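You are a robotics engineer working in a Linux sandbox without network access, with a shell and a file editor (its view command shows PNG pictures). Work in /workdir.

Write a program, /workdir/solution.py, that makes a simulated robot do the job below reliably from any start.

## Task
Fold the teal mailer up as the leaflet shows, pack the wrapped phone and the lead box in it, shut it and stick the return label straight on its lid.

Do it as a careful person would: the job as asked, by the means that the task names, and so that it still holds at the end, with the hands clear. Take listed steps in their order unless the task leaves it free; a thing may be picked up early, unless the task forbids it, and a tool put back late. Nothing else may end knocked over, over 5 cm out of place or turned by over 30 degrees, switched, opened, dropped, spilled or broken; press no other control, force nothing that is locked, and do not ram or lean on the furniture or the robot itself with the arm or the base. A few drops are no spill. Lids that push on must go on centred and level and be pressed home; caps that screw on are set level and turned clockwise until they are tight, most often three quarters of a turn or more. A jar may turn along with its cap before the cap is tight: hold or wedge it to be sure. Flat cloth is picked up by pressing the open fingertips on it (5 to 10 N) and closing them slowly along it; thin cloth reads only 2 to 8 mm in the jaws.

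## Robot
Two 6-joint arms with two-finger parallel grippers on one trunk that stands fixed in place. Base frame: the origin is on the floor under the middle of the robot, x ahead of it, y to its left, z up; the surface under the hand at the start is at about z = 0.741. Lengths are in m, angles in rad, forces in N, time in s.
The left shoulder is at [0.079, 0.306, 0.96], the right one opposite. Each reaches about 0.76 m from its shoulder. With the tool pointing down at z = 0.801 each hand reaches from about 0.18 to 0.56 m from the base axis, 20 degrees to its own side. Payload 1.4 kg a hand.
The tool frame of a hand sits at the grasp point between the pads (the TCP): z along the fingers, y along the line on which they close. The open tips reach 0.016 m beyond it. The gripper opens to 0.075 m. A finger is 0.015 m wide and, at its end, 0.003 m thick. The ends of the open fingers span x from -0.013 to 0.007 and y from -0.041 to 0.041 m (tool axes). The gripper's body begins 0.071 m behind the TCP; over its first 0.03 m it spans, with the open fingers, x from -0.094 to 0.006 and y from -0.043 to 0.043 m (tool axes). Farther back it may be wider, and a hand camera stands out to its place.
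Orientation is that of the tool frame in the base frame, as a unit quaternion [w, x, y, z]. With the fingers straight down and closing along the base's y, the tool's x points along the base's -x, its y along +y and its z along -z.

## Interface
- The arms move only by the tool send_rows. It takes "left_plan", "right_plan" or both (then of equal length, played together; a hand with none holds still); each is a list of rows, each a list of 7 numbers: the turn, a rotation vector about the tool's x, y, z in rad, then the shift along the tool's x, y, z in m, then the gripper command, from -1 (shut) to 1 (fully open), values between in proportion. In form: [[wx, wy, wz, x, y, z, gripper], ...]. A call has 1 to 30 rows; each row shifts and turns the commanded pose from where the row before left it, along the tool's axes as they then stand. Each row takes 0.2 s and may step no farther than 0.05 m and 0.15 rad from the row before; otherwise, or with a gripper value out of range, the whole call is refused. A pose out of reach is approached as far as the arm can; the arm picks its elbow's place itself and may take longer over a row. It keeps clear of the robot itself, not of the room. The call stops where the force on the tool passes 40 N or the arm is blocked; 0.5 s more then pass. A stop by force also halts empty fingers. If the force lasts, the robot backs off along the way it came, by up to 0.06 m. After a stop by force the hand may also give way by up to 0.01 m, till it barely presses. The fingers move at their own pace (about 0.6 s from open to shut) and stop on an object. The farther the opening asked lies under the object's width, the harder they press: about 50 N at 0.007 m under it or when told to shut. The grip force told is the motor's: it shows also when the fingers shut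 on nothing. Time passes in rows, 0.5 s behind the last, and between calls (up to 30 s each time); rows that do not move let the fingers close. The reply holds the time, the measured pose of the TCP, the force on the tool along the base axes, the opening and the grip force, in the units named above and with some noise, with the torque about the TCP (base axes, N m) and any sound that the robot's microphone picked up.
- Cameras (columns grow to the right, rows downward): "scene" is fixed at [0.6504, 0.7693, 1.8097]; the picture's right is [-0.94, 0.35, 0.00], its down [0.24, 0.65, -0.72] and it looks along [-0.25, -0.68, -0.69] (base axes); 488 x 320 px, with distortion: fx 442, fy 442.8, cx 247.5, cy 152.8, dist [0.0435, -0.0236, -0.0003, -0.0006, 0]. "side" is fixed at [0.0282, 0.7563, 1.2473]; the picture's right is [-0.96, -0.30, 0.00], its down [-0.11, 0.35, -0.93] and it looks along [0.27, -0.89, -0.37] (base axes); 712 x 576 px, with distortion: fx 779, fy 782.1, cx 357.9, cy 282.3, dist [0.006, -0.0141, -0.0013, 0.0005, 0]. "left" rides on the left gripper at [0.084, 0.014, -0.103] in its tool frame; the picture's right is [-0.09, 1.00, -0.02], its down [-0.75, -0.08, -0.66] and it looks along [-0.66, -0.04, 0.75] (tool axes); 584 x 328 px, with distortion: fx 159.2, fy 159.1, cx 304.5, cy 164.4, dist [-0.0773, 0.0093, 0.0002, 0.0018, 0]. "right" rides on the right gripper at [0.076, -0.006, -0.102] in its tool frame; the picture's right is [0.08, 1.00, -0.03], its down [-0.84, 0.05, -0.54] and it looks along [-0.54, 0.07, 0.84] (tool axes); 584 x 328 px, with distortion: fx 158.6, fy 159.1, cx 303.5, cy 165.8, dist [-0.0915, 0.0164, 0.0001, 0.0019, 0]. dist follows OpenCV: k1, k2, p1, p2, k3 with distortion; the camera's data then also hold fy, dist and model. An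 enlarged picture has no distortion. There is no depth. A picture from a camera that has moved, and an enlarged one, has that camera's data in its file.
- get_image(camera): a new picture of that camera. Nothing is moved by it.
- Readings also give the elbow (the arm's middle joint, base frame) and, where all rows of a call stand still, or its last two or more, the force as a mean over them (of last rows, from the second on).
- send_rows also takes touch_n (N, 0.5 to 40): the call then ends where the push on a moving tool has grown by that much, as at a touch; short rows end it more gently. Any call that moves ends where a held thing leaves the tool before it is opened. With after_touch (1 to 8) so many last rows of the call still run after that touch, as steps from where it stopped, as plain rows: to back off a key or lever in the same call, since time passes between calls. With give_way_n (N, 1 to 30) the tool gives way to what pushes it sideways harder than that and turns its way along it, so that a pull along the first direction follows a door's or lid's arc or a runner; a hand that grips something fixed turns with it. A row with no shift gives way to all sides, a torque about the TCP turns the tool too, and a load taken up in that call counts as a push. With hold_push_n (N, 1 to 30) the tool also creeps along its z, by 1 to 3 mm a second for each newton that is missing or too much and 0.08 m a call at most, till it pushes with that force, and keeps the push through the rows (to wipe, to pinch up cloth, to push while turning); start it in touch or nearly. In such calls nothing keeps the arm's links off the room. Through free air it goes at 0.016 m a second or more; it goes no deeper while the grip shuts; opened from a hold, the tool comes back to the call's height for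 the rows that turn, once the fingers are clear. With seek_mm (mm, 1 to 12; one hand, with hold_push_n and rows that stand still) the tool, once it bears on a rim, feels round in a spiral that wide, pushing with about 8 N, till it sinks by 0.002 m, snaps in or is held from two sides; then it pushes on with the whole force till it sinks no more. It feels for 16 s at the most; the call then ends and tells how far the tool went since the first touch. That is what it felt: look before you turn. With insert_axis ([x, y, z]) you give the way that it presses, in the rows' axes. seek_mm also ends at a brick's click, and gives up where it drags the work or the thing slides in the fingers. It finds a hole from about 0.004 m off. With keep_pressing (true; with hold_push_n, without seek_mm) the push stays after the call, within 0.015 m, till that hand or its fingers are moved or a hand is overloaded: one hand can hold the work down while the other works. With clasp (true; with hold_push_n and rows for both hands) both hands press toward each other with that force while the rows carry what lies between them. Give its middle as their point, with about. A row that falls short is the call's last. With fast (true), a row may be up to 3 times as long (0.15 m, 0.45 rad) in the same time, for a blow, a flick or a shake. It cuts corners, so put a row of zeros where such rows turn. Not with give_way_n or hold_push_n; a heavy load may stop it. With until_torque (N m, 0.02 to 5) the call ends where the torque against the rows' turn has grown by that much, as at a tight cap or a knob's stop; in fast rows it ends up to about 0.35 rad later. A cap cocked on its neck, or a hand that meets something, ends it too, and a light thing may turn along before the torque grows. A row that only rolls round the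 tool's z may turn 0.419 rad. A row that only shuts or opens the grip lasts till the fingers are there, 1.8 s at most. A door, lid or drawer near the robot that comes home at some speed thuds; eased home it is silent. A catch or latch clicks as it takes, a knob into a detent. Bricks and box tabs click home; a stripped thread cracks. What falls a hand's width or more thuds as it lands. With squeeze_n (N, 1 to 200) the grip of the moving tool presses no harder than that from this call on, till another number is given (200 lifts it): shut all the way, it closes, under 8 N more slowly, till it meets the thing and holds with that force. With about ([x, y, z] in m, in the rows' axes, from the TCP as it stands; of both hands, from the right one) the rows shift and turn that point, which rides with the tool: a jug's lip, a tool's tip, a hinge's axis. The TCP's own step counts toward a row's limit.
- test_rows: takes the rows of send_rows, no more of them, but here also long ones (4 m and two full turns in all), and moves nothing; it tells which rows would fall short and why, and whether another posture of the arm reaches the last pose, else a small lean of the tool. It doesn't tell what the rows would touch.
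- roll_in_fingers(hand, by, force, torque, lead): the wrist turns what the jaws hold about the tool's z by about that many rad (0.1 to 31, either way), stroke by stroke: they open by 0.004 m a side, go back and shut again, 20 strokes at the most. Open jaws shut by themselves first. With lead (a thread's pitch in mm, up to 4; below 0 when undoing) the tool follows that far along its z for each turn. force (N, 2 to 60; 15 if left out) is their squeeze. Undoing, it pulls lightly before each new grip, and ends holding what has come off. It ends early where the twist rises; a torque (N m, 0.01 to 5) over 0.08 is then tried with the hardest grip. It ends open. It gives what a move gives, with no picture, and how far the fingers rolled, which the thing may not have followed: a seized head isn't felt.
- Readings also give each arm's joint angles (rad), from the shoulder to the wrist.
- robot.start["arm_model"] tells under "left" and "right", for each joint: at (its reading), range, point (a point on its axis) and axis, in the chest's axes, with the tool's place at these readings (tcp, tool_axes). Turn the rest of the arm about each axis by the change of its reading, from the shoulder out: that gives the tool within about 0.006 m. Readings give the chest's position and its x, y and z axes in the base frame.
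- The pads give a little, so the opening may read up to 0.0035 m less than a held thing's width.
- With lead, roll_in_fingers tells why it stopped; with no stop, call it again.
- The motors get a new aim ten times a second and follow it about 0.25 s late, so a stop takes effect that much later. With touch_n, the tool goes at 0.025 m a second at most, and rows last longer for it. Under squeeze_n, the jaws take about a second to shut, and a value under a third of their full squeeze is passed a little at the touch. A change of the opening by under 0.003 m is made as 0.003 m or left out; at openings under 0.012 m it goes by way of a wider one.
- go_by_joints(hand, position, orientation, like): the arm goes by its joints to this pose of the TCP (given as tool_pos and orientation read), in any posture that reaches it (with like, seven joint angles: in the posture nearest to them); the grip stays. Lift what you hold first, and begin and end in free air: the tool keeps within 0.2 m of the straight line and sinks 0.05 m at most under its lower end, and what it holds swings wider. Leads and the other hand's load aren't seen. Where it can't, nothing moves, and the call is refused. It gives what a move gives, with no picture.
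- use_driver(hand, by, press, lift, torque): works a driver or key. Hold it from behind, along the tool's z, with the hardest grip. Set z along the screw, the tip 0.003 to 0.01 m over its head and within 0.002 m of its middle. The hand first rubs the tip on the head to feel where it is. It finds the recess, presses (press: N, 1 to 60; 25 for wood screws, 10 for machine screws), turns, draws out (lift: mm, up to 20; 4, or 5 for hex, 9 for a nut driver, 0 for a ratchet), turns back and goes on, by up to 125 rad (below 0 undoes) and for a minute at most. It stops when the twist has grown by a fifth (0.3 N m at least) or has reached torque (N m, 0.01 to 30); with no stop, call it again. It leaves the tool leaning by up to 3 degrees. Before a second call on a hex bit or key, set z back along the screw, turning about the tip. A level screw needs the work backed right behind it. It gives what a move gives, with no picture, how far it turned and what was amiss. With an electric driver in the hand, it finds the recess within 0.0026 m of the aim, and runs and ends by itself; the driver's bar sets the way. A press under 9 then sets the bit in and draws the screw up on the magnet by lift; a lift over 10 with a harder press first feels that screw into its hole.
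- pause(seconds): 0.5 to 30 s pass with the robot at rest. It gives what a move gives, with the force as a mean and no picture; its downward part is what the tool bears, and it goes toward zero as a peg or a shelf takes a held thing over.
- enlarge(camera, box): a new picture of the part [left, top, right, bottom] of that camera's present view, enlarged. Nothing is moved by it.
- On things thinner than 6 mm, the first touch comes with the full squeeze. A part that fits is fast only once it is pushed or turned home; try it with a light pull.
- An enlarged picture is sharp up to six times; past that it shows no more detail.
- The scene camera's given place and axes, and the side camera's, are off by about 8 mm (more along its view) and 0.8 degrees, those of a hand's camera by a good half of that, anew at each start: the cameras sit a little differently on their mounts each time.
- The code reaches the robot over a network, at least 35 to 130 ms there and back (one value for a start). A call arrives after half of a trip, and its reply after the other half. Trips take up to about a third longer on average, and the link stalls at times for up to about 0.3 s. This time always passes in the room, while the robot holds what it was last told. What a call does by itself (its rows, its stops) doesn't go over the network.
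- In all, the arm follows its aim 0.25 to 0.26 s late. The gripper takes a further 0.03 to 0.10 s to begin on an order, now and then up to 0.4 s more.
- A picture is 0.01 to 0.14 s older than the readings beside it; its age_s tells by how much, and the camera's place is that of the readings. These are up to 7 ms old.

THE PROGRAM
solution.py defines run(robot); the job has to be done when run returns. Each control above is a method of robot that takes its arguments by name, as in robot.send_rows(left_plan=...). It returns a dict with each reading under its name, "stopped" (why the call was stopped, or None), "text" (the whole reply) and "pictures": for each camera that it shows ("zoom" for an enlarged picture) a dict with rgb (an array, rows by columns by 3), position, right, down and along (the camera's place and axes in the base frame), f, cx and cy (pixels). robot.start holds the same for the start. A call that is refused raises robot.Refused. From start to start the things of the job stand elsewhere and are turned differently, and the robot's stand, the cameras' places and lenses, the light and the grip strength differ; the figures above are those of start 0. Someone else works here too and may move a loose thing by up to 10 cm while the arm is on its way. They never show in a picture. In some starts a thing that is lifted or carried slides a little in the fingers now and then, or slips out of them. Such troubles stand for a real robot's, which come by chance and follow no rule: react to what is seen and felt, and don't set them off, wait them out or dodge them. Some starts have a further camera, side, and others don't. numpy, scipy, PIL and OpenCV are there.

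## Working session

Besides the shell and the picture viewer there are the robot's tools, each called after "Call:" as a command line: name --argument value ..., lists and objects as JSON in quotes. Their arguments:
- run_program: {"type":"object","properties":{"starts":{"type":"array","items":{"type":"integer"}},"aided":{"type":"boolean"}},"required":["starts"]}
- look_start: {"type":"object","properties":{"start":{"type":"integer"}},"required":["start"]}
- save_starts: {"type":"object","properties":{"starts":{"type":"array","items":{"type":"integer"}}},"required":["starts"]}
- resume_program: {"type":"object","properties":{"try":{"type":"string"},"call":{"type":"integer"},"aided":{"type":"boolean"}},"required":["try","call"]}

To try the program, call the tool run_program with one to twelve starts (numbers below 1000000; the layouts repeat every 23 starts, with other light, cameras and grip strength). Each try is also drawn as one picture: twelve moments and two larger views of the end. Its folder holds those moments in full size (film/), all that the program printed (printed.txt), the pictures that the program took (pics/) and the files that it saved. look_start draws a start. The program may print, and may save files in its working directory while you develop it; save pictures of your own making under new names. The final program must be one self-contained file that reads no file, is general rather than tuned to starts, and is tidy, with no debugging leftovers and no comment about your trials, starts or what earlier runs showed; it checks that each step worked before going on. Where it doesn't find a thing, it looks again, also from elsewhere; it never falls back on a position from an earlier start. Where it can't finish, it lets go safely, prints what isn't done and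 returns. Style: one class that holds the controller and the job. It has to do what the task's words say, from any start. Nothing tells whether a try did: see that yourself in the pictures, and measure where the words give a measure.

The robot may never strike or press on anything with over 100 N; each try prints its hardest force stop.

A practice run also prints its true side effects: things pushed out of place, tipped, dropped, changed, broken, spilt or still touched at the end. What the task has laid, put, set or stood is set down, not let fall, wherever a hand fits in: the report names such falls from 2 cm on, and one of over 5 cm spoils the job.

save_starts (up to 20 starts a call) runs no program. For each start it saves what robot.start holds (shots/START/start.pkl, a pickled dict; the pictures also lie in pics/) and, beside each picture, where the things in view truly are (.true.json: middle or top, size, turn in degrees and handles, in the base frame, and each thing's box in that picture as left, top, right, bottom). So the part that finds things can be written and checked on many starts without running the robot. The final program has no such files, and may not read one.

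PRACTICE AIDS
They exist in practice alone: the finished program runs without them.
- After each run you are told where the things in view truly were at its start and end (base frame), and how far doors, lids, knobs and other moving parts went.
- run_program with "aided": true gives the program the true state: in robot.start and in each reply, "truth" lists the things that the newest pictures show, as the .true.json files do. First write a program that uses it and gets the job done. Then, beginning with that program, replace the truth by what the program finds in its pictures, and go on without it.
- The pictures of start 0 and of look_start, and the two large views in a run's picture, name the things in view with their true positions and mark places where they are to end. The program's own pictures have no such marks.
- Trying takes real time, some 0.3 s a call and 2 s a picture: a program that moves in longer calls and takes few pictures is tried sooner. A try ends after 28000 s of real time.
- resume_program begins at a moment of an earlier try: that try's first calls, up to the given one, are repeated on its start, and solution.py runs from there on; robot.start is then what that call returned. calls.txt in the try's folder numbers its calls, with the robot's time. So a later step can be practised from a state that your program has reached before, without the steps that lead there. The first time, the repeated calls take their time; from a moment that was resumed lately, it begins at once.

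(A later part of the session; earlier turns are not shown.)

```bash
cd /workdir/src; cat c_see.py
```

```text
    # ------------------------------------------------------------ sight

    @staticmethod
    def camera_pose(picture):
        return pose(1e3 * np.array(picture["position"]), squared([picture[k] for k in ("right", "down", "along")]))

    def eye(self, hand):
        arm = self.arms[hand]
        return self.tip(hand) @ arm.mount @ twist(arm.errors[4])

    def view(self, hand, points=None, corner=None):
        """An undistorted picture from a hand's camera, enlarged to hold the given points or one corner."""
        f, centre, size = self.arms[hand].lens
        middle, half = size / 2, size / 2
        if corner is not None:
            middle, half = size * (0.5 + 0.24 * np.array(corner)), 0.26 * size
        if points is not None:
            seen = apply(inv(self.eye(hand)), points)
            pixels = np.clip(f * seen[:, :2] / np.maximum(seen[:, 2:], 10) + centre, 0, size)
            half = size * np.clip(((np.ptp(pixels, axis=0) / 2 + 12) / size).max(), 0.1, 0.5)
            middle = np.clip((pixels.min(0) + pixels.max(0)) / 2, half, size - half)
        box = np.round(np.r_[middle - half, middle + half]).astype(int).tolist()
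        picture = self.robot.enlarge(camera=hand, box=box)["pictures"]["zoom"]
        rgb = cv2.GaussianBlur(picture["rgb"].astype(np.float32), (0, 0), 0.7)
        return View(self.eye(hand), picture["f"], np.array([picture["cx"], picture["cy"]]), rgb, *self.find_teal(rgb))

    @staticmethod
    def find_teal(rgb):
        """How teal each pixel is, and its vote for being card: 1, -1, or 0 where it is too dark to tell."""
        hue = np.log((rgb[..., 1:].mean(2) + 8) / (rgb[..., 0] + 8))
        card = hue > 0.55 * np.median(np.r_[0.5, hue[hue > 0.25]])
        dark = rgb[..., 1] < 0.8 * np.median(np.r_[80, rgb[card, 1]])
        return rgb @ np.float32([-1.25, 0.5, 0.5]), np.float32(np.where(card, 1, dark - 1.0))

    @staticmethod
    def project(view, points):
        seen = apply(inv(view.pose), points)
        return view.f * seen[..., :2] / np.maximum(seen[..., 2:], 1) + view.centre

    @staticmethod
    def sample(image, pixels, outside=np.nan):
        """An image's values at an array of pixels."""
        grid = np.float32(pixels).reshape(-1, pixels.shape[-2], 2)
        values = cv2.remap(image, grid, None, cv2.INTER_LINEAR, borderValue=(outside,) * 3)
        return values.reshape(pixels.shape[:-1] + image.shape[2:])

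    def outline(self, names=NAMES, box=None, folds=None):
        """Points along the edges of some of the mailer's panels."""
        chosen = np.isin(EDGES.panel, [NAMES.index(name) for name in names])
        frames = ((self.box if box is None else box) @ panel_frames(self.folds if folds is None else folds))
        frames = frames[EDGES.panel[chosen]]
        return np.einsum("nij,nj->ni", frames[:, :3, :3], EDGES.place[chosen]) + frames[:, :3, 3]

    def visible_edges(self, view, box, folds):
        """The edge points that a view should show: places, pixels, outward normals there, panels."""
        frames = box @ panel_frames(folds)
        back = inv(frames)
        eyes = (back @ view.pose[:, 3])[:, :3]
        face = np.sign(eyes[EDGES.panel, 2])
        bent = np.array([folds[name] for name in NAMES])[EDGES.hinge] > 35
        broad = abs(eyes[EDGES.panel, 2]) > 0.15 * norm(eyes[EDGES.panel] - EDGES.place, axis=1)
        keep = broad & ((EDGES.hinge == 0) | bent & (face < 0))
        panel = EDGES.panel[keep]
        axes = frames[panel, :3, :3]
        place, tangent, outward = (np.einsum("nij,nj->ni", axes, vectors[keep])
                                   for vectors in (EDGES.place, EDGES.tangent, EDGES.outward))
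        place += frames[panel, :3, 3] + CARD * face[keep, None] * axes[:, :, 2]
        local = place @ back[:, :3, :3].transpose(0, 2, 1) + back[:, None, :3, 3]
        share = eyes[:, None, 2] / (eyes[:, None, 2] - local[..., 2] + 1e-9)
        pierced = panel_at(eyes[:, None] + share[..., None] * (local - eyes[:, None]))
        hidden = ((share > 0) & (share < 0.997) & (pierced == np.arange(len(NAMES))[:, None])).any(0)
        pixel = self.project(view, place)
        normal = (self.project(view, place + tangent) - pixel)[:, ::-1] * (1, -1)
        normal *= np.sign(((self.project(view, place + outward) - pixel) * normal).sum(1))[:, None]
        normal /= norm(normal, axis=1)[:, None] + 1e-9
        keep = ~hidden & (pixel > 3).all(1) & (pixel < np.array(view.teal.shape[::-1]) - 4).all(1)
        return place[keep], pixel[keep], normal[keep], panel[keep]

    def edge_strength(self, view, pixel, normal, reach):
        """How much the picture looks like a teal panel's edge at offsets along the normals."""
        offsets = np.arange(-reach - 2, reach + 2.01, 0.5)
        line = pixel[:, None] + offsets[:, None] * normal[:, None]
        aside = normal[:, None, ::-1] * (1.5, -1.5)
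        teal = sum(self.sample(view.teal, line + k * aside) for k in (-1, 0, 1)) / 3
        inside = teal[:, :-8]
        drop = (teal[:, 2:-6] + teal[:, 3:-5] - teal[:, 5:-3] - teal[:, 6:-2]) / 2
        strength = np.nan_to_num(np.maximum(drop, -0.5 * drop))
        return offsets[4:-4], strength, np.nan_to_num(inside)

    def fit(self, views, box, folds, hinges=(), slack=(15, 15, 1, 0.002, 0.002, 0.1), reaches=(16, 10, 6, 4, 3)):
        """Pull the mailer's pose and some of its folds onto the edges in the views."""
        spread = np.r_[slack, [10] * len(hinges)]
        total, folds = np.zeros(len(spread)), dict(folds)
        result = SimpleNamespace(box=box, folds=folds, count=0, share=0, information=None)
        for reach in reaches:
            matches = [self.match_edges(view, box, folds, hinges, reach) for view in views]
            slope, miss, found = (np.concatenate(part) for part in zip(*matches))
            if found.sum() < 15:
                return result
            step = np.zeros(len(spread))
            for width in (1, 0.5, 0.25, 0.2):
                weight = found / (1 + ((miss - slope @ step) / (width * reach)) ** 2) ** 2
                information = slope.T @ (slope * weight[:, None])
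                step = np.linalg.solve(information + np.diag(spread ** -2.0),
                                       slope.T @ (weight * miss) - total / spread ** 2)
            total += step
            box = box @ twist(step)
            for name, change in zip(hinges, step[6:]):
                folds[name] += change
        close = found & (abs(miss - slope @ step) < 1.5)
        return SimpleNamespace(box=box, folds=folds, count=close.sum(), share=close.mean(), information=information)

    def match_edges(self, view, box, folds, hinges, reach):
        """For each visible edge point: its pixel's rates of change, the offset of its edge, whether one was found."""
        place, pixel, normal, panel = self.visible_edges(view, box, folds)
        if not len(place):
            return np.zeros((0, 6 + len(hinges))), np.zeros(0), np.zeros(0, bool)
        offsets, strength, inside = self.edge_strength(view, pixel, normal, reach)
        peak = (strength[:, 1:-1] >= strength[:, :-2]) & (strength[:, 1:-1] > strength[:, 2:])
        contrast = (strength / (abs(inside) + 15) * (inside > 6))[:, 1:-1] * peak
        best = (np.minimum(contrast, 0.3) * (1 - 0.5 * abs(offsets[1:-1]) / reach)).argmax(1)
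        rows = np.arange(len(best))
        before, top, after = (strength[rows, best + k] for k in range(3))
        miss = offsets[best + 1] + np.clip(0.25 * (before - after) / np.minimum(before - 2 * top + after, -1e-6), -1, 1)
        motions = [np.broadcast_to(axis, place.shape) for axis in box[:3, :3].T]
        motions += [np.cross(axis, place - box[:3, 3]) for axis in box[:3, :3].T]
        frames = box @ panel_frames(folds)
        for name in hinges:
            index, (_, hinge, outward, _) = NAMES.index(name), PANELS[name]
            axis = np.radians(frames[index, :3, :3] @ (outward[1], -outward[0], 0))
            motions.append(np.cross(axis, place - apply(frames[index], (*hinge, 0))) * CARRIES[index, panel, None])
        moved = self.project(view, place + 1e-4 * np.array(motions))
        return 1e4 * ((moved - pixel) * normal).sum(2).T, miss, contrast[rows, best] > 0.07

    def search(self, views, box, reach, turn):
        """The place near a pose where the mailer, folded as it is, best covers the teal in the views."""
        grid = np.array(list(product(np.arange(-205, 210, 15), np.arange(-110, 280, 15), [0])), float)
        grid = grid[panel_at(grid) < 255]
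        frames = panel_frames(self.folds)[panel_at(grid)]
        skin = np.einsum("nij,nj->ni", frames[:, :3, :3], grid) + frames[:, :3, 3]
        for _ in range(3):
            shifts = np.array(list(product(*[np.linspace(-reach, reach, 13)] * 2, [0])))
            options = []
            for angle in np.linspace(-turn, turn, 11):
                turned = box @ pose(axes=rz(angle))
                points = apply(turned, skin) + shifts[:, None]
                cover = sum(self.sample(view.vote, self.project(view, points), 0).mean(1) for view in views)
                options.append((cover.max(), pose(shifts[cover.argmax()]) @ turned))
            box = max(options, key=lambda option: option[0])[1]
            reach, turn = reach / 4, turn / 3.5
        return box

    def cover(self, views, box, folds):
        """The teal area within the mailer's outline in the views, less the area that is not teal."""
        frames, area = box @ panel_frames(folds), 0
        corners = [apply(frame, np.c_[panel.outline, np.zeros(len(panel.outline))])
                   for frame, panel in zip(frames, PANELS.values())]
        for view in views:
            shape = np.zeros(view.vote[::2, ::2].shape, np.float32)
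            for points in corners:
                cv2.fillPoly(shape, [np.int32(4 * self.project(view, points).clip(-3e3, 3e3))], 1, shift=3)
            area += (shape * view.vote[::2, ::2]).sum() * (2 * norm((view.pose - box)[:3, 3]) / view.f) ** 2
        return area

    def support(self, views, box, folds):
        """How well the views agree with a state of the mailer, by its outline and its edges."""
        score = self.cover(views, box, folds) / 1000
        for view in views:
            _, pixel, normal, _ = self.visible_edges(view, box, folds)
            if len(pixel):
                _, strength, inside = self.edge_strength(view, pixel, normal, 3)
                contrast = (strength / (abs(inside) + 15) * (inside > 6)).max(1)
                score += (np.minimum(contrast, 0.2) - 0.07 * abs(self.sample(view.vote, pixel, 0))).sum()
        return score

    def scan(self, views, state, name):
        """The fold of one hinge that the views support best."""
        angles = np.arange(-48, 140, 3.0)
        scores = [self.support(views, state.box, {**state.folds, name: angle}) for angle in angles]
        scores = np.convolve(scores, [0.25, 0.5, 0.25], "valid") - abs(angles[1:-1] - self.folds[name]) / 25
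        return angles[1 + scores.argmax()]

    def look(self, *names, hands=HANDS, or_else=()):
        """Find the mailer anew; the named hinges are searched over their range, and other folds are tried too."""
        points = np.vstack([self.outline(folds={**self.folds, **other})
                            for other in (dict.fromkeys(names, 0), dict.fromkeys(names, 90), *or_else)])
        return self.interpret([self.view(hand, points) for hand in hands], names, or_else)

    def has_moved(self, hand):
        """Whether a hand that overlooks the mailer sees it elsewhere than it was."""
        box, folds = self.box, self.folds
        seen = self.look(hands=[hand]).box
        self.box, self.folds = box, folds
        self.note('watch %.0f' % distance(box, seen))
        return distance(box, seen) > 13

    def watch(self, hand):
        if self.has_moved(hand):
            raise Disturbed

    def interpret(self, views, names, or_else=()):
        def improve(best, boxes, folds, reaches=(16, 10, 6, 4, 3)):
            for box in boxes:
                state = self.fit(views, box, folds, free, reaches=reaches)
                state.merit = self.support(views, state.box, state.folds) + 150 * state.share
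                best = state if best is None or state.merit > best.merit else best
            return best

        def around(box):
            return [box @ pose((u, v, 0)) for u, v in product((0, -11, 11), repeat=2)]

        loose = ("front wall", "back wall") if self.folds["right outer wall"] < 85 else ()
        free = [name for name in NAMES if name in names or name in loose and self.folds[name]]
        found = improve(None, around(self.box), self.folds)
        if found.share < 0.55:
            found = improve(found, around(self.search(views, self.box, 110, 30)), self.folds)
        for other in or_else:
            found = improve(found, around(self.box), {**self.folds, **other})
        for name in names:
            found = improve(found, [found.box], {**found.folds, name: self.scan(views, found, name)}, (8, 5, 3))
        self.box, self.folds = self.level(found.box), found.folds
        return found

    def level(self, box):
        return pose((*box[:2, 3], self.box[2, 3]), rz(heading(box)))

    # ------------------------------------------------------------ calibration

    def sight_blank(self, hand, guess):
        """The flat blank's pose as one hand's camera sees it, with what is needed to calibrate by it."""
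        view = self.view(hand, apply(guess, 1.25 * EDGES.place))
        slack = (50, 50, 50, 0.1, 0.1, 0.2)
        found = self.fit([view], guess, self.folds, slack=slack, reaches=(30, 20, 12, 8, 5, 3, 3))
        if found.share < 0.6:
            again = self.fit([view], self.search([view], guess, 130, 40), self.folds, slack=slack,
                             reaches=(30, 20, 12, 8, 5, 3, 3))
            found = max(found, again, key=lambda result: result.count)
        if found.count < 100 or found.share < 0.45:
            return None
        joints = self.read_joints(hand)
        noise = 0.3 * inv(found.information) + np.diag([0.3] * 3 + [0.001] * 3) ** 2
        return SimpleNamespace(box=found.box, seen=inv(view.pose) @ found.box, joints=joints,
                               terms=self.error_terms(hand, joints, self.arms[hand].sense),
                               weight=np.linalg.cholesky(inv(noise)).T)

    def fit_errors(self, hand, sights):
        """The arm's errors and the blank's pose that explain the sights best, and each sight's misfit."""
        arm = self.arms[hand]

        def unpack(x):
            return x[:30].reshape(5, 6) * ERROR_SIZE, self.box @ twist(x[30:] * (50, 50, 50, 0.003, 0.003, 0.2))

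        def misfits(x):
            errors, box = unpack(x)
            mount = arm.mount @ twist(errors[4])
            eyes = [self.chain(hand, s.joints + (errors[:4] * s.terms).sum(0))[0] @ mount for s in sights]
            return np.array([s.weight @ untwist(inv(eye @ s.seen) @ box) for eye, s in zip(eyes, sights)])

        x = np.zeros(36)
        for loss in ("linear", "soft_l1"):
            x = least_squares(lambda x: np.r_[misfits(x).ravel(), x], x, loss=loss, f_scale=3, max_nfev=6).x
        return (*unpack(x), np.sqrt((misfits(x) ** 2).mean(1)))

    def tour(self, hand):
        """Sights of the blank from many postures of one arm."""
        sign, sights = SIDE[hand], []
        anchor = np.array([np.clip(self.box[0, 3], 320, 420), np.clip(self.box[1, 3], -80, 30), self.box[2, 3]])
        for u, v, w, out, back, roll in POSTURES:
            goal = pose(anchor + (v, -sign * u, w), rz(-90) @ ry(sign * out) @ rx(back) @ rz(sign * roll) @ DOWN)
            goal = min((pose((-nearer, 0, 0)) @ goal for nearer in range(0, 121, 20)),
                       key=lambda frame: max(8, self.shortfall(hand, frame)))
            self.move(hand, Aim(goal, 0), goal, speed=200)
            sight = self.sight_blank(hand, sights[-1].box if sights else self.box)
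            sights += [sight] if sight else []
        self.park(hand)
        return sights

    def calibrate_arm(self, hand):
        """Learn an arm's errors; the blank's pose as this arm sees it, or None if the sights disagree."""
        sights = self.tour(hand)
        while len(sights) >= 9:
            errors, blank, misfit = self.fit_errors(hand, sights)
            self.note("cal", hand, len(sights), misfit.round(1), blank[:3, 3], '%.1f' % heading(blank))
            if misfit.max() < 6:
                self.arms[hand].errors = errors
                self.arms[hand].goal = self.tip(hand, self.arms[hand].joints)
                return blank
            del sights[misfit.argmax()]
        return None

    def calibrate(self):
        """Find the blank, and make both arms agree on its place."""
        self.move_both({hand: [self.rest_pose(hand)] for hand in HANDS}, 200)
        for _ in range(3):
            self.box = self.search([self.view(hand) for hand in HANDS], self.box, 240, 70)
            left, right = blanks = [self.calibrate_arm(hand) for hand in HANDS]
            if left is not None and right is not None and norm((left - right)[:3, 3]) < 35:
                break
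        else:
            raise Unfinished("the flat mailer could not be made out")
        middle = blend(left, right, 0.5)
        self.box = pose(middle[:3, 3], rz(heading(middle)))
        for (hand, arm), blank in zip(self.arms.items(), blanks):
            arm.base = self.box @ inv(blank)
            arm.goal = self.tip(hand, arm.joints)
```

```bash
cd /workdir/src; cat dev.py build.py x_exp.py; cat ../dev/S ../dev/L ../dev/M
```

```text
# ================================================================ development harness
import pickle, base64, zlib, time, sys, traceback
np.set_printoptions(suppress=True, linewidth=220, precision=1)
OUT = open('out.txt', 'w')
def vec(a, d=0): return '(' + ','.join('%.*f' % (d, x) for x in a) + ')'
def short(n): return ''.join(w[0] for w in n.split()) if 'wing' not in n else n[0]+'W'
STRICT = True
class Spy:
    def __init__(s, robot): s.r = robot; s.n = 0; s.truth = {}; s.fresh = set(); s.take(robot.start); s.t = robot.start['time_s']
    def take(s, r, moved=True):
        if moved: s.fresh = set()
        for t in r.get('truth', []):
            n = t['name'].replace('teal mailer ', ''); s.truth[n] = t; s.fresh.add(n)
    def __getattr__(s, k):
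        f = getattr(s.r, k)
        if k in ('start', 'Refused'): return f
        def g(**kw):
            r = f(**kw); s.n += 1; s.take(r, k not in ('enlarge', 'get_image', 'test_rows')); s.t = r.get('time_s', s.t)
            if k in ('send_rows', 'go_by_joints', 'pause'):
                extra = [l for l in r['text'].split('\n') if not l.startswith(('left_', 'right_', 'chest', 'time_s')) and ('joints allow' not in l or 'reach' in l or 'lean' in l) and not l.startswith('stops so far')]
                extra += [l[-90:] for l in r['text'].split('\n') if l not in extra and re.search('click|thud|sound|heard|crack', l)]
                if extra: print('  !! call', s.n, 't%.0f' % s.t, [a for a in kw if 'plan' in a], 'STOP' if r['stopped'] else '', ' '.join(extra).replace('out of reach, approached as far as the arm can','short').replace('; the commanded pose is now the measured one','')[:330], file=OUT, flush=True)
                if r['stopped'] and STRICT and 'left the tool' not in r['text']: raise RuntimeError('force stop')
            return r
        return g
class Dev(Packer):
    saved = []
    def note(s, *a): print('[%d t%.0f c%.0f]' % (s.robot.n, s.robot.t, time.process_time()), *a, file=OUT, flush=True)
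    def true_box(s):
        m = s.robot.truth['teal mailer']; return pose(1e3*np.array(m['centre']), rz(m['yaw']))
    def report(s, tag='', names=()):
        R = s.robot
        f = ' '.join('%s=%.0f%s' % (short(n), s.folds[n], '(%.0f)' % R.truth[n]['now'] if n in R.fresh else '') for n in NAMES[1:] if n in names or n in ('front wall','back wall') and s.folds[n] or abs(s.ang(n)-s.folds[n]) > 7)
        e = ''
        if 'teal mailer' in R.fresh:
            if not hasattr(s, 'G'): s.G = s.box[:3, 3] - s.true_box()[:3, 3]; s.note('gauge', s.G)
            e = 'err %s %.1f tilt %s' % ((s.box[:2, 3] - s.G[:2] - s.true_box()[:2, 3]).round(), heading(s.box) - heading(s.true_box()), R.truth['teal mailer']['tilt'])
        s.note(tag, s.box[:2, 3].round(), '%.1f' % heading(s.box), e, f)
    def interpret(s, views, ranges, or_else=()):
        before = dict(G=getattr(s,'G',None), box=s.box, folds=dict(s.folds), ranges=ranges, or_else=or_else, n=s.robot.n, views=[(v.pose, v.f, v.centre, cv2.imencode('.png', v.rgb.round().astype(np.uint8))[1]) for v in views], truth={n: s.robot.truth[n] for n in s.robot.fresh})
        r = Packer.interpret(s, views, ranges, or_else)
        pickle.dump(dict(before, after=(s.box, s.folds)), open('look%04d.pkl' % s.robot.n, 'wb'))
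        s.report('look %d %.2f' % (r.count, r.share), ranges)
        if r.share < .3 or any(abs(s.folds[n] - s.ang(n)) > 30 for n in NAMES[1:]): s.note('?? MISREAD')
        return r
    def view(s, hand, points=None, corner=None):
        v = Packer.view(s, hand, points, corner)
        if KEEP: pickle.dump(dict(view=(v.pose, v.f, v.centre, cv2.imencode('.png', v.rgb.round().astype(np.uint8))[1]), box=s.box, folds=s.folds, truth=s.robot.truth), open('view%04d.pkl' % s.robot.n, 'wb'))
        return v
    def move_both(s, paths, speed=100):
        r = Packer.move_both(s, paths, speed)
        for h in paths:
            a = s.arms[h]
            print(SIDE[h], norm(a.push), *a.joints.round(4), *s.read_joints(h), *a.sense.round(2), *s.error_terms(h, a.joints, a.sense)[1].round(2), file=open('lag.txt', 'a'))
        return r
    def where(s, hand, tag='', finger=0):
        m = [SIDE[hand], 1, 1]; B = inv(s.box)
        s.note(tag, hand[0], vec(apply(B @ s.tip(hand), (0, -SIDE[hand]*finger*500*s.reply[hand+'_finger_gap'], 0))*m, 1), 'miss', vec(B[:3, :3] @ (s.tip(hand) - s.arms[hand].goal)[:3, 3]*m), 'rot %.0f' % np.degrees(norm(untwist(inv(s.tip(hand)) @ s.arms[hand].goal)[3:])), 'F', vec(B[:3, :3] @ s.reply[hand+'_ft_force']*m), 'gap %.1f' % (1e3*s.reply[hand+'_finger_gap']),
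               ' '.join('%s=%.0f' % (short(n), s.robot.truth[n]['now']) for n in NAMES[1:] if n in s.robot.fresh and abs(s.robot.truth[n]['now']) > 2))
    def pad(s, hand, finger=1): return apply(inv(s.box) @ s.tip(hand), (0, -SIDE[hand]*finger*500*s.reply[hand+'_finger_gap'], 0))*[SIDE[hand], 1, 1]
    def ang(s, n): return s.robot.truth[n]['now'] if n in s.robot.fresh else np.nan
    def things(s):
        s.note('things', *['%s %s %.0f err %s %.0f%s' % (t.name[:4], vec(p[:2, 3]), heading(p), vec(p[:2, 3] - s.G[:2] - 1e3*np.array(s.robot.truth[t.name]['centre'][:2])), wrap(heading(p) - s.robot.truth[t.name]['yaw'], 90), '' if t.name in s.robot.fresh else '?') for t, p in s.places.items() if t.name in s.robot.truth])
    def shot(s, cam='side', half=170, p=None, save=True):
        S = s.cams.get(cam)
        if S is None: return
        q = apply(inv(s.camera_pose(S)), apply(s.box, (0, 20, 60)) if p is None else p); u = S['f']*q[:2]/q[2] + (S['cx'], S['cy']); k = half*S['f']/q[2]; H, W = S['shape']
        r = s.robot.enlarge(camera=cam, box=[int(max(0, u[0]-k*W/H)), int(max(0, u[1]-k)), int(min(W, u[0]+k*W/H)), int(min(H, u[1]+k))])
        if save: cv2.imwrite('s%04d.png' % s.robot.n, r['pictures']['zoom']['rgb'][..., ::-1])
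    def peek(s, tag='', *names):
        s.shot(); s.shot('scene', save=False); R = s.robot
        for h in HANDS:
            if not {'front wall','back wall'} <= R.fresh: R.get_image(camera=h)
        B = inv(s.box); m = R.truth['teal mailer']
        loc = lambda n: vec(apply(B, 1e3*np.array(R.truth[n]['centre']) + s.G)) if n in R.fresh else '?'
        s.note(tag, loc('teal mailer'), 'yaw %.0f tilt %s' % (m['yaw'] - heading(s.box), m['tilt']), *[short(n) + loc(n) for n in names], *['%s=%.0f' % (short(n), R.truth[n]['now']) for n in NAMES[1:] if n in R.fresh and abs(R.truth[n]['now']) > 2 and (abs(R.truth[n]['now'] - s.folds[n]) > 6 or n in NAMES[1:3])])
    def snap(s, hand, points=None):
        v = s.view(hand, points); cv2.imwrite('s%04d.png' % s.robot.n, np.uint8(v.rgb[::-1, ::-1, ::-1]))
    def see(s, hand, tag='', finger=0):
        s.peek(); s.robot.fresh = set(); s.where(hand, tag, finger)
    def trial(s, name):
        done = s.__dict__.setdefault('tried', set())
        if name in done or name not in TRIAL: return False
        done.add(name); on = int(s.arms['left'].zero[0]*1000) % TRIAL[name] == 0
        if on: s.note('TRIAL', name)
        return on
    def ok(s, x): assert x
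    def adopt(s):
        s.peek('adopt'); m = s.true_box(); s.box = pose(np.r_[m[:2, 3] + s.G[:2], s.box[2, 3]], m[:3, :3])
        for n in NAMES[1:]: s.folds[n] = s.robot.truth[n]['now'] if n in s.robot.fresh else s.folds[n]
    def checkpoint(s, name):
        d = {k: v for k, v in s.__dict__.items() if k not in ('robot', 'reply')}; d['places'] = {t.name: p for t, p in s.places.items()}
        pickle.dump(dict(d=d, n=s.robot.n, key=s.reply['left_joint angles']+s.reply['right_joint angles']), open('ck_%s.pkl' % name, 'wb')); s.note('== checkpoint', name, 'call', s.robot.n)
def run(robot):
    spy = Spy(robot); stages = STAGES
    if RESUME:
        key = np.array(robot.start['left_joint angles']+robot.start['right_joint angles'])
        ck = min(pickle.loads(zlib.decompress(base64.b64decode(RESUME))), key=lambda c: abs(key-c['key']).max())
        job = Dev.__new__(Dev); job.__dict__.update(ck['d']); job.robot = spy; job.reply = robot.start; spy.n = ck['n']; job.clicks = 0
        for a in job.arms.values(): a.sent = getattr(a, 'sent', a.joints + a.sense*DEAD_BAND)
        job.places = {t: ck['d']['places'][t.name] for t in (PHONE, LEAD_BOX, LABEL) if t.name in ck['d'].get('places', {})}
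    else:
        job = Dev(spy); job.cams = {k: dict({a: b for a, b in v.items() if a != 'rgb'}, shape=v['rgb'].shape[:2]) for k, v in robot.start['pictures'].items()}
    try:
        for name in stages:
            getattr(job, name)(); job.wait(0.5); job.checkpoint(name)
    except Exception:
        job.note('FAILED', repr(sys.exc_info()[1]), [(f.name, f.lineno) for f in traceback.extract_tb(sys.exc_info()[2])][1:])

        job.wait(0.5)
        for n in NAMES[1:]: job.folds[n] = spy.truth[n]['now'] if n in spy.truth else job.folds[n]
        job.checkpoint('fail')
#!/usr/bin/env python3
# build.py stage1,stage2 [resume: runprefix(es) checkpointname] ; env KEEP=1 saves all views
import sys,glob,os,pickle,zlib,base64
os.chdir('/workdir/src')
src=''.join(open(f).read() for f in sorted(glob.glob('[a-z]_*.py')))
res=''
ALL='calibrate,make_room,fold_back,fold_front,ears,sl,sr,pack,wings,tuck,lid,stick_label,inspect'.split(',')
if ':' in sys.argv[1]:
    a,b=sys.argv[1].split(':');sys.argv[1]=','.join(ALL[ALL.index(a) if a else 0:ALL.index(b)+1 if b else None])
if len(sys.argv)>2:
    cks=[]
    for p in sys.argv[2].split(','):
        for f in sorted(glob.glob(f'/workdir/runs/{p}*/ck_{sys.argv[3]}.pkl')):
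            cks.append(pickle.load(open(f,'rb')));print(f.split('/')[3],'call',cks[-1]['n'])
    res=base64.b64encode(zlib.compress(pickle.dumps(cks))).decode()
open('/workdir/solution.py','w').write(src+open('dev.py').read()+f"STAGES={sys.argv[1].split(',')!r}\nTRIAL=dict({os.environ.get('TRIAL','')})\nKEEP={os.environ.get('KEEP','')!r}\nRESUME={res!r}\n")
open('/workdir/src/lib.py','w').write(src)
compile(open('/workdir/solution.py').read(),'solution.py','exec')

    def lerr(self,top,tag=''):
        t=self.robot.truth['return label'];T=pose(1e3*np.array(t['centre'])+self.G,rz(t['yaw']));self.note(tag,'label err',vec((inv(T)@top)[:3,3],1),'%.1f'%wrap(heading(top)-t['yaw']),'' if 'return label' in self.robot.fresh else '?')

    def lab(self,tag,cam='side'):
        self.shot(cam,55,apply(self.box,(20,-10,65)),False);self.shot('scene',save=False);t=self.robot.truth['return label'];m=self.robot.truth['lid']
        self.note(tag,'label',vec(apply(inv(self.box),1e3*np.array(t['centre'])+self.G)),'%.0f'%(t['yaw']-heading(self.box)),'tilt',t['tilt'],t['foot_top_z'],'lid',vec(apply(inv(self.box),1e3*np.array(m['centre'])+self.G)),m['now'])

    def grips(self):
        L=[(566,-201,-99),(481,-386,-92),(534,-435,-103),(376,-322,-71),(577,-269,-122),(339,-300,-90)]
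        goal=self.box@pose((20,0,57))
        for x,y,yaw in L:
            top=pose((x,y,self.box[2,3]+74),rz(yaw))
            above=[pose(top[:3,3]+(-40,0,90),rz(-90)@rx(back)@DOWN) for back in (10,0,20,30)]
            self.fly("right",Aim(min(above,key=lambda spot:round(self.shortfall("right",spot))),OPEN),160)
            for grip in product((-30,-15,0,15,30,45),(90,-90)):
                p,q=self.flattest(top,grip),max(20,self.flattest(goal,grip))
                if max(p,q)>45: continue
                A=self.flight(self.arms['right'].goal,self.on_label(top,grip,p,-60,0,26),150)+[self.on_label(top,grip,p)]
                B=self.flight(A[-1].pose,self.on_label(goal,grip,q),155)
                r=[]
                for aims in (A,A+B):
                    self.answer='-';self.passable('right',aims);r.append(self.answer.replace('\n',' ')[:170])
                self.note(x,y,yaw,grip,p,q,r[0],'|',r[1] if r[1]!=r[0] else '')

    def botch(self):
        def p(l, f=2): return self.at('left', 0, 58 - 85 * sin(l), 60 + 85 * cos(l), 30, max(-10, l / 2 - 20), 90, 0, push=(0, 0, -f))
        def pinch(lid, tuck, gap=0, radius=25, push=(0, 0, -3)): return self.on_tuck(15, lid, tuck, radius, lid + tuck, gap, 0, push)
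        t = self.folds['tuck flap']
        self.fly('left', pinch(2, t, 30, 75, (0, 0, 0)), 220); self.move('left', pinch(2, t, 30, 25, (0, 0, 0)), pinch(2, t, 13, 25, (0, 0, 0))); self.squeeze('left', 20)
        self.move('left', pinch(2, t), pinch(20, 45), pinch(48, 35), speed=30); self.move('left', pinch(28, 45), speed=30); self.release('left', 30); self.move('left', pinch(28, 45, 30, 70, (0, 0, 0)))
        self.fly('left', p(15, 0), 220); self.move('left', *map(p, (30, 45, 60, 75, 90)), p(90, 5), speed=30); self.move('left', p(70, 0), p(40, 0)); self.fly('left', self.at('left', 150, -60, 170), 170)
        self.ready(*HANDS); self.folds.update({"lid": 55, "tuck flap": 45}); self.look("lid", "tuck flap")
#!/bin/bash
# S run from to [width]: compact part of a run's log
for d in /workdir/runs/$1; do echo "# ${d##*/}"; sed -n "${2:+/checkpoint $2/}${2:-1},/checkpoint $3/p" $d/out.txt 2>/dev/null >/dev/null; if [ -z "$2" ]; then A=1; else A="/checkpoint $2/"; fi; sed -n "$A,/checkpoint ${3:-zzz}/p" $d/out.txt | grep -v "checkpoint\|MISREAD\|left the tool" | sed 's/ tilt 0//; s/ t[0-9]* c[0-9]*\]/]/; s/rot [0-9] //; s/err \[[-0-3. ]*\] -\?0.[0-9] //' | grep -E "${4:-.}" | cut -c1-${5:-150}; done
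#!/usr/bin/env python3
# L [nlines] [cols] [width] [run prefix]: out.txt of the last run(s) and a montage of its s*.png
import sys,glob,os,cv2,numpy as np
a=sys.argv[1:]+[None]*4;n=int(a[0] or 60);cols=int(a[1] or 4);w=int(a[2] or 330)
pre=a[3] or os.path.basename(sorted(glob.glob('/workdir/runs/*'))[-1]).split('_')[0]+'_'
fs=[]
for d in sorted(glob.glob(f'/workdir/runs/{pre}*')):
    print('#',os.path.basename(d))
    if os.path.exists(d+'/out.txt') and n: print(''.join(l[:250].rstrip()+'\n' for l in open(d+'/out.txt').readlines()[-n:]),end='')
    fs+=sorted(glob.glob(d+'/s[0-9]*.png'))
if fs:
    h=int(w*.72);M=np.zeros(((len(fs)+cols-1)//cols*h,min(cols,len(fs))*w,3),np.uint8)
    for k,f in enumerate(fs):
        i=cv2.imread(f);s=min(w/i.shape[1],h/i.shape[0]);i=cv2.resize(i,(int(i.shape[1]*s),int(i.shape[0]*s)),interpolation=cv2.INTER_AREA)
        for c,t in (((0,0,0),3),((0,255,255),1)): cv2.putText(i,f.split('start')[1].split('/')[0]+':'+f[-8:-4].lstrip('0'),(3,14),0,.45,c,t)
        M[k//cols*h:k//cols*h+i.shape[0],k%cols*w:k%cols*w+i.shape[1]]=i
    cv2.imwrite('/workdir/view/a.png',M[:1500])
#!/usr/bin/env python3
# M run cols width n1 n2 ...: montage of the s*.png nearest before the given calls
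import sys,glob,cv2,numpy as np
run,cols,w=sys.argv[1],int(sys.argv[2]),int(sys.argv[3]);fs=[]
for a in sys.argv[4:]:
    r=run
    if ':' in a: s,a=a.split(':');r=run+'_start'+s+'/'
    al=sorted(glob.glob(f'/workdir/runs/{r}*/s[0-9]*.png'.replace('/*/','/') if r.endswith('/') else f'/workdir/runs/{r}*/s[0-9]*.png'))
    fs.append([f for f in al if int(f[-8:-4])<=int(a)][-1])
h=int(w*.75);M=np.zeros(((len(fs)+cols-1)//cols*h,min(cols,len(fs))*w,3),np.uint8)
for k,f in enumerate(fs):
    i=cv2.imread(f);s=min(w/i.shape[1],h/i.shape[0]);i=cv2.resize(i,(int(i.shape[1]*s),int(i.shape[0]*s)),interpolation=cv2.INTER_AREA)
    for c,t in (((0,0,0),3),((0,255,255),1)): cv2.putText(i,f.split('start')[1].split('/')[0]+':'+f[-8:-4].lstrip('0'),(3,14),0,.45,c,t)
    M[k//cols*h:k//cols*h+i.shape[0],k%cols*w:k%cols*w+i.shape[1]]=i
cv2.imwrite('/workdir/view/a.png',M)
```

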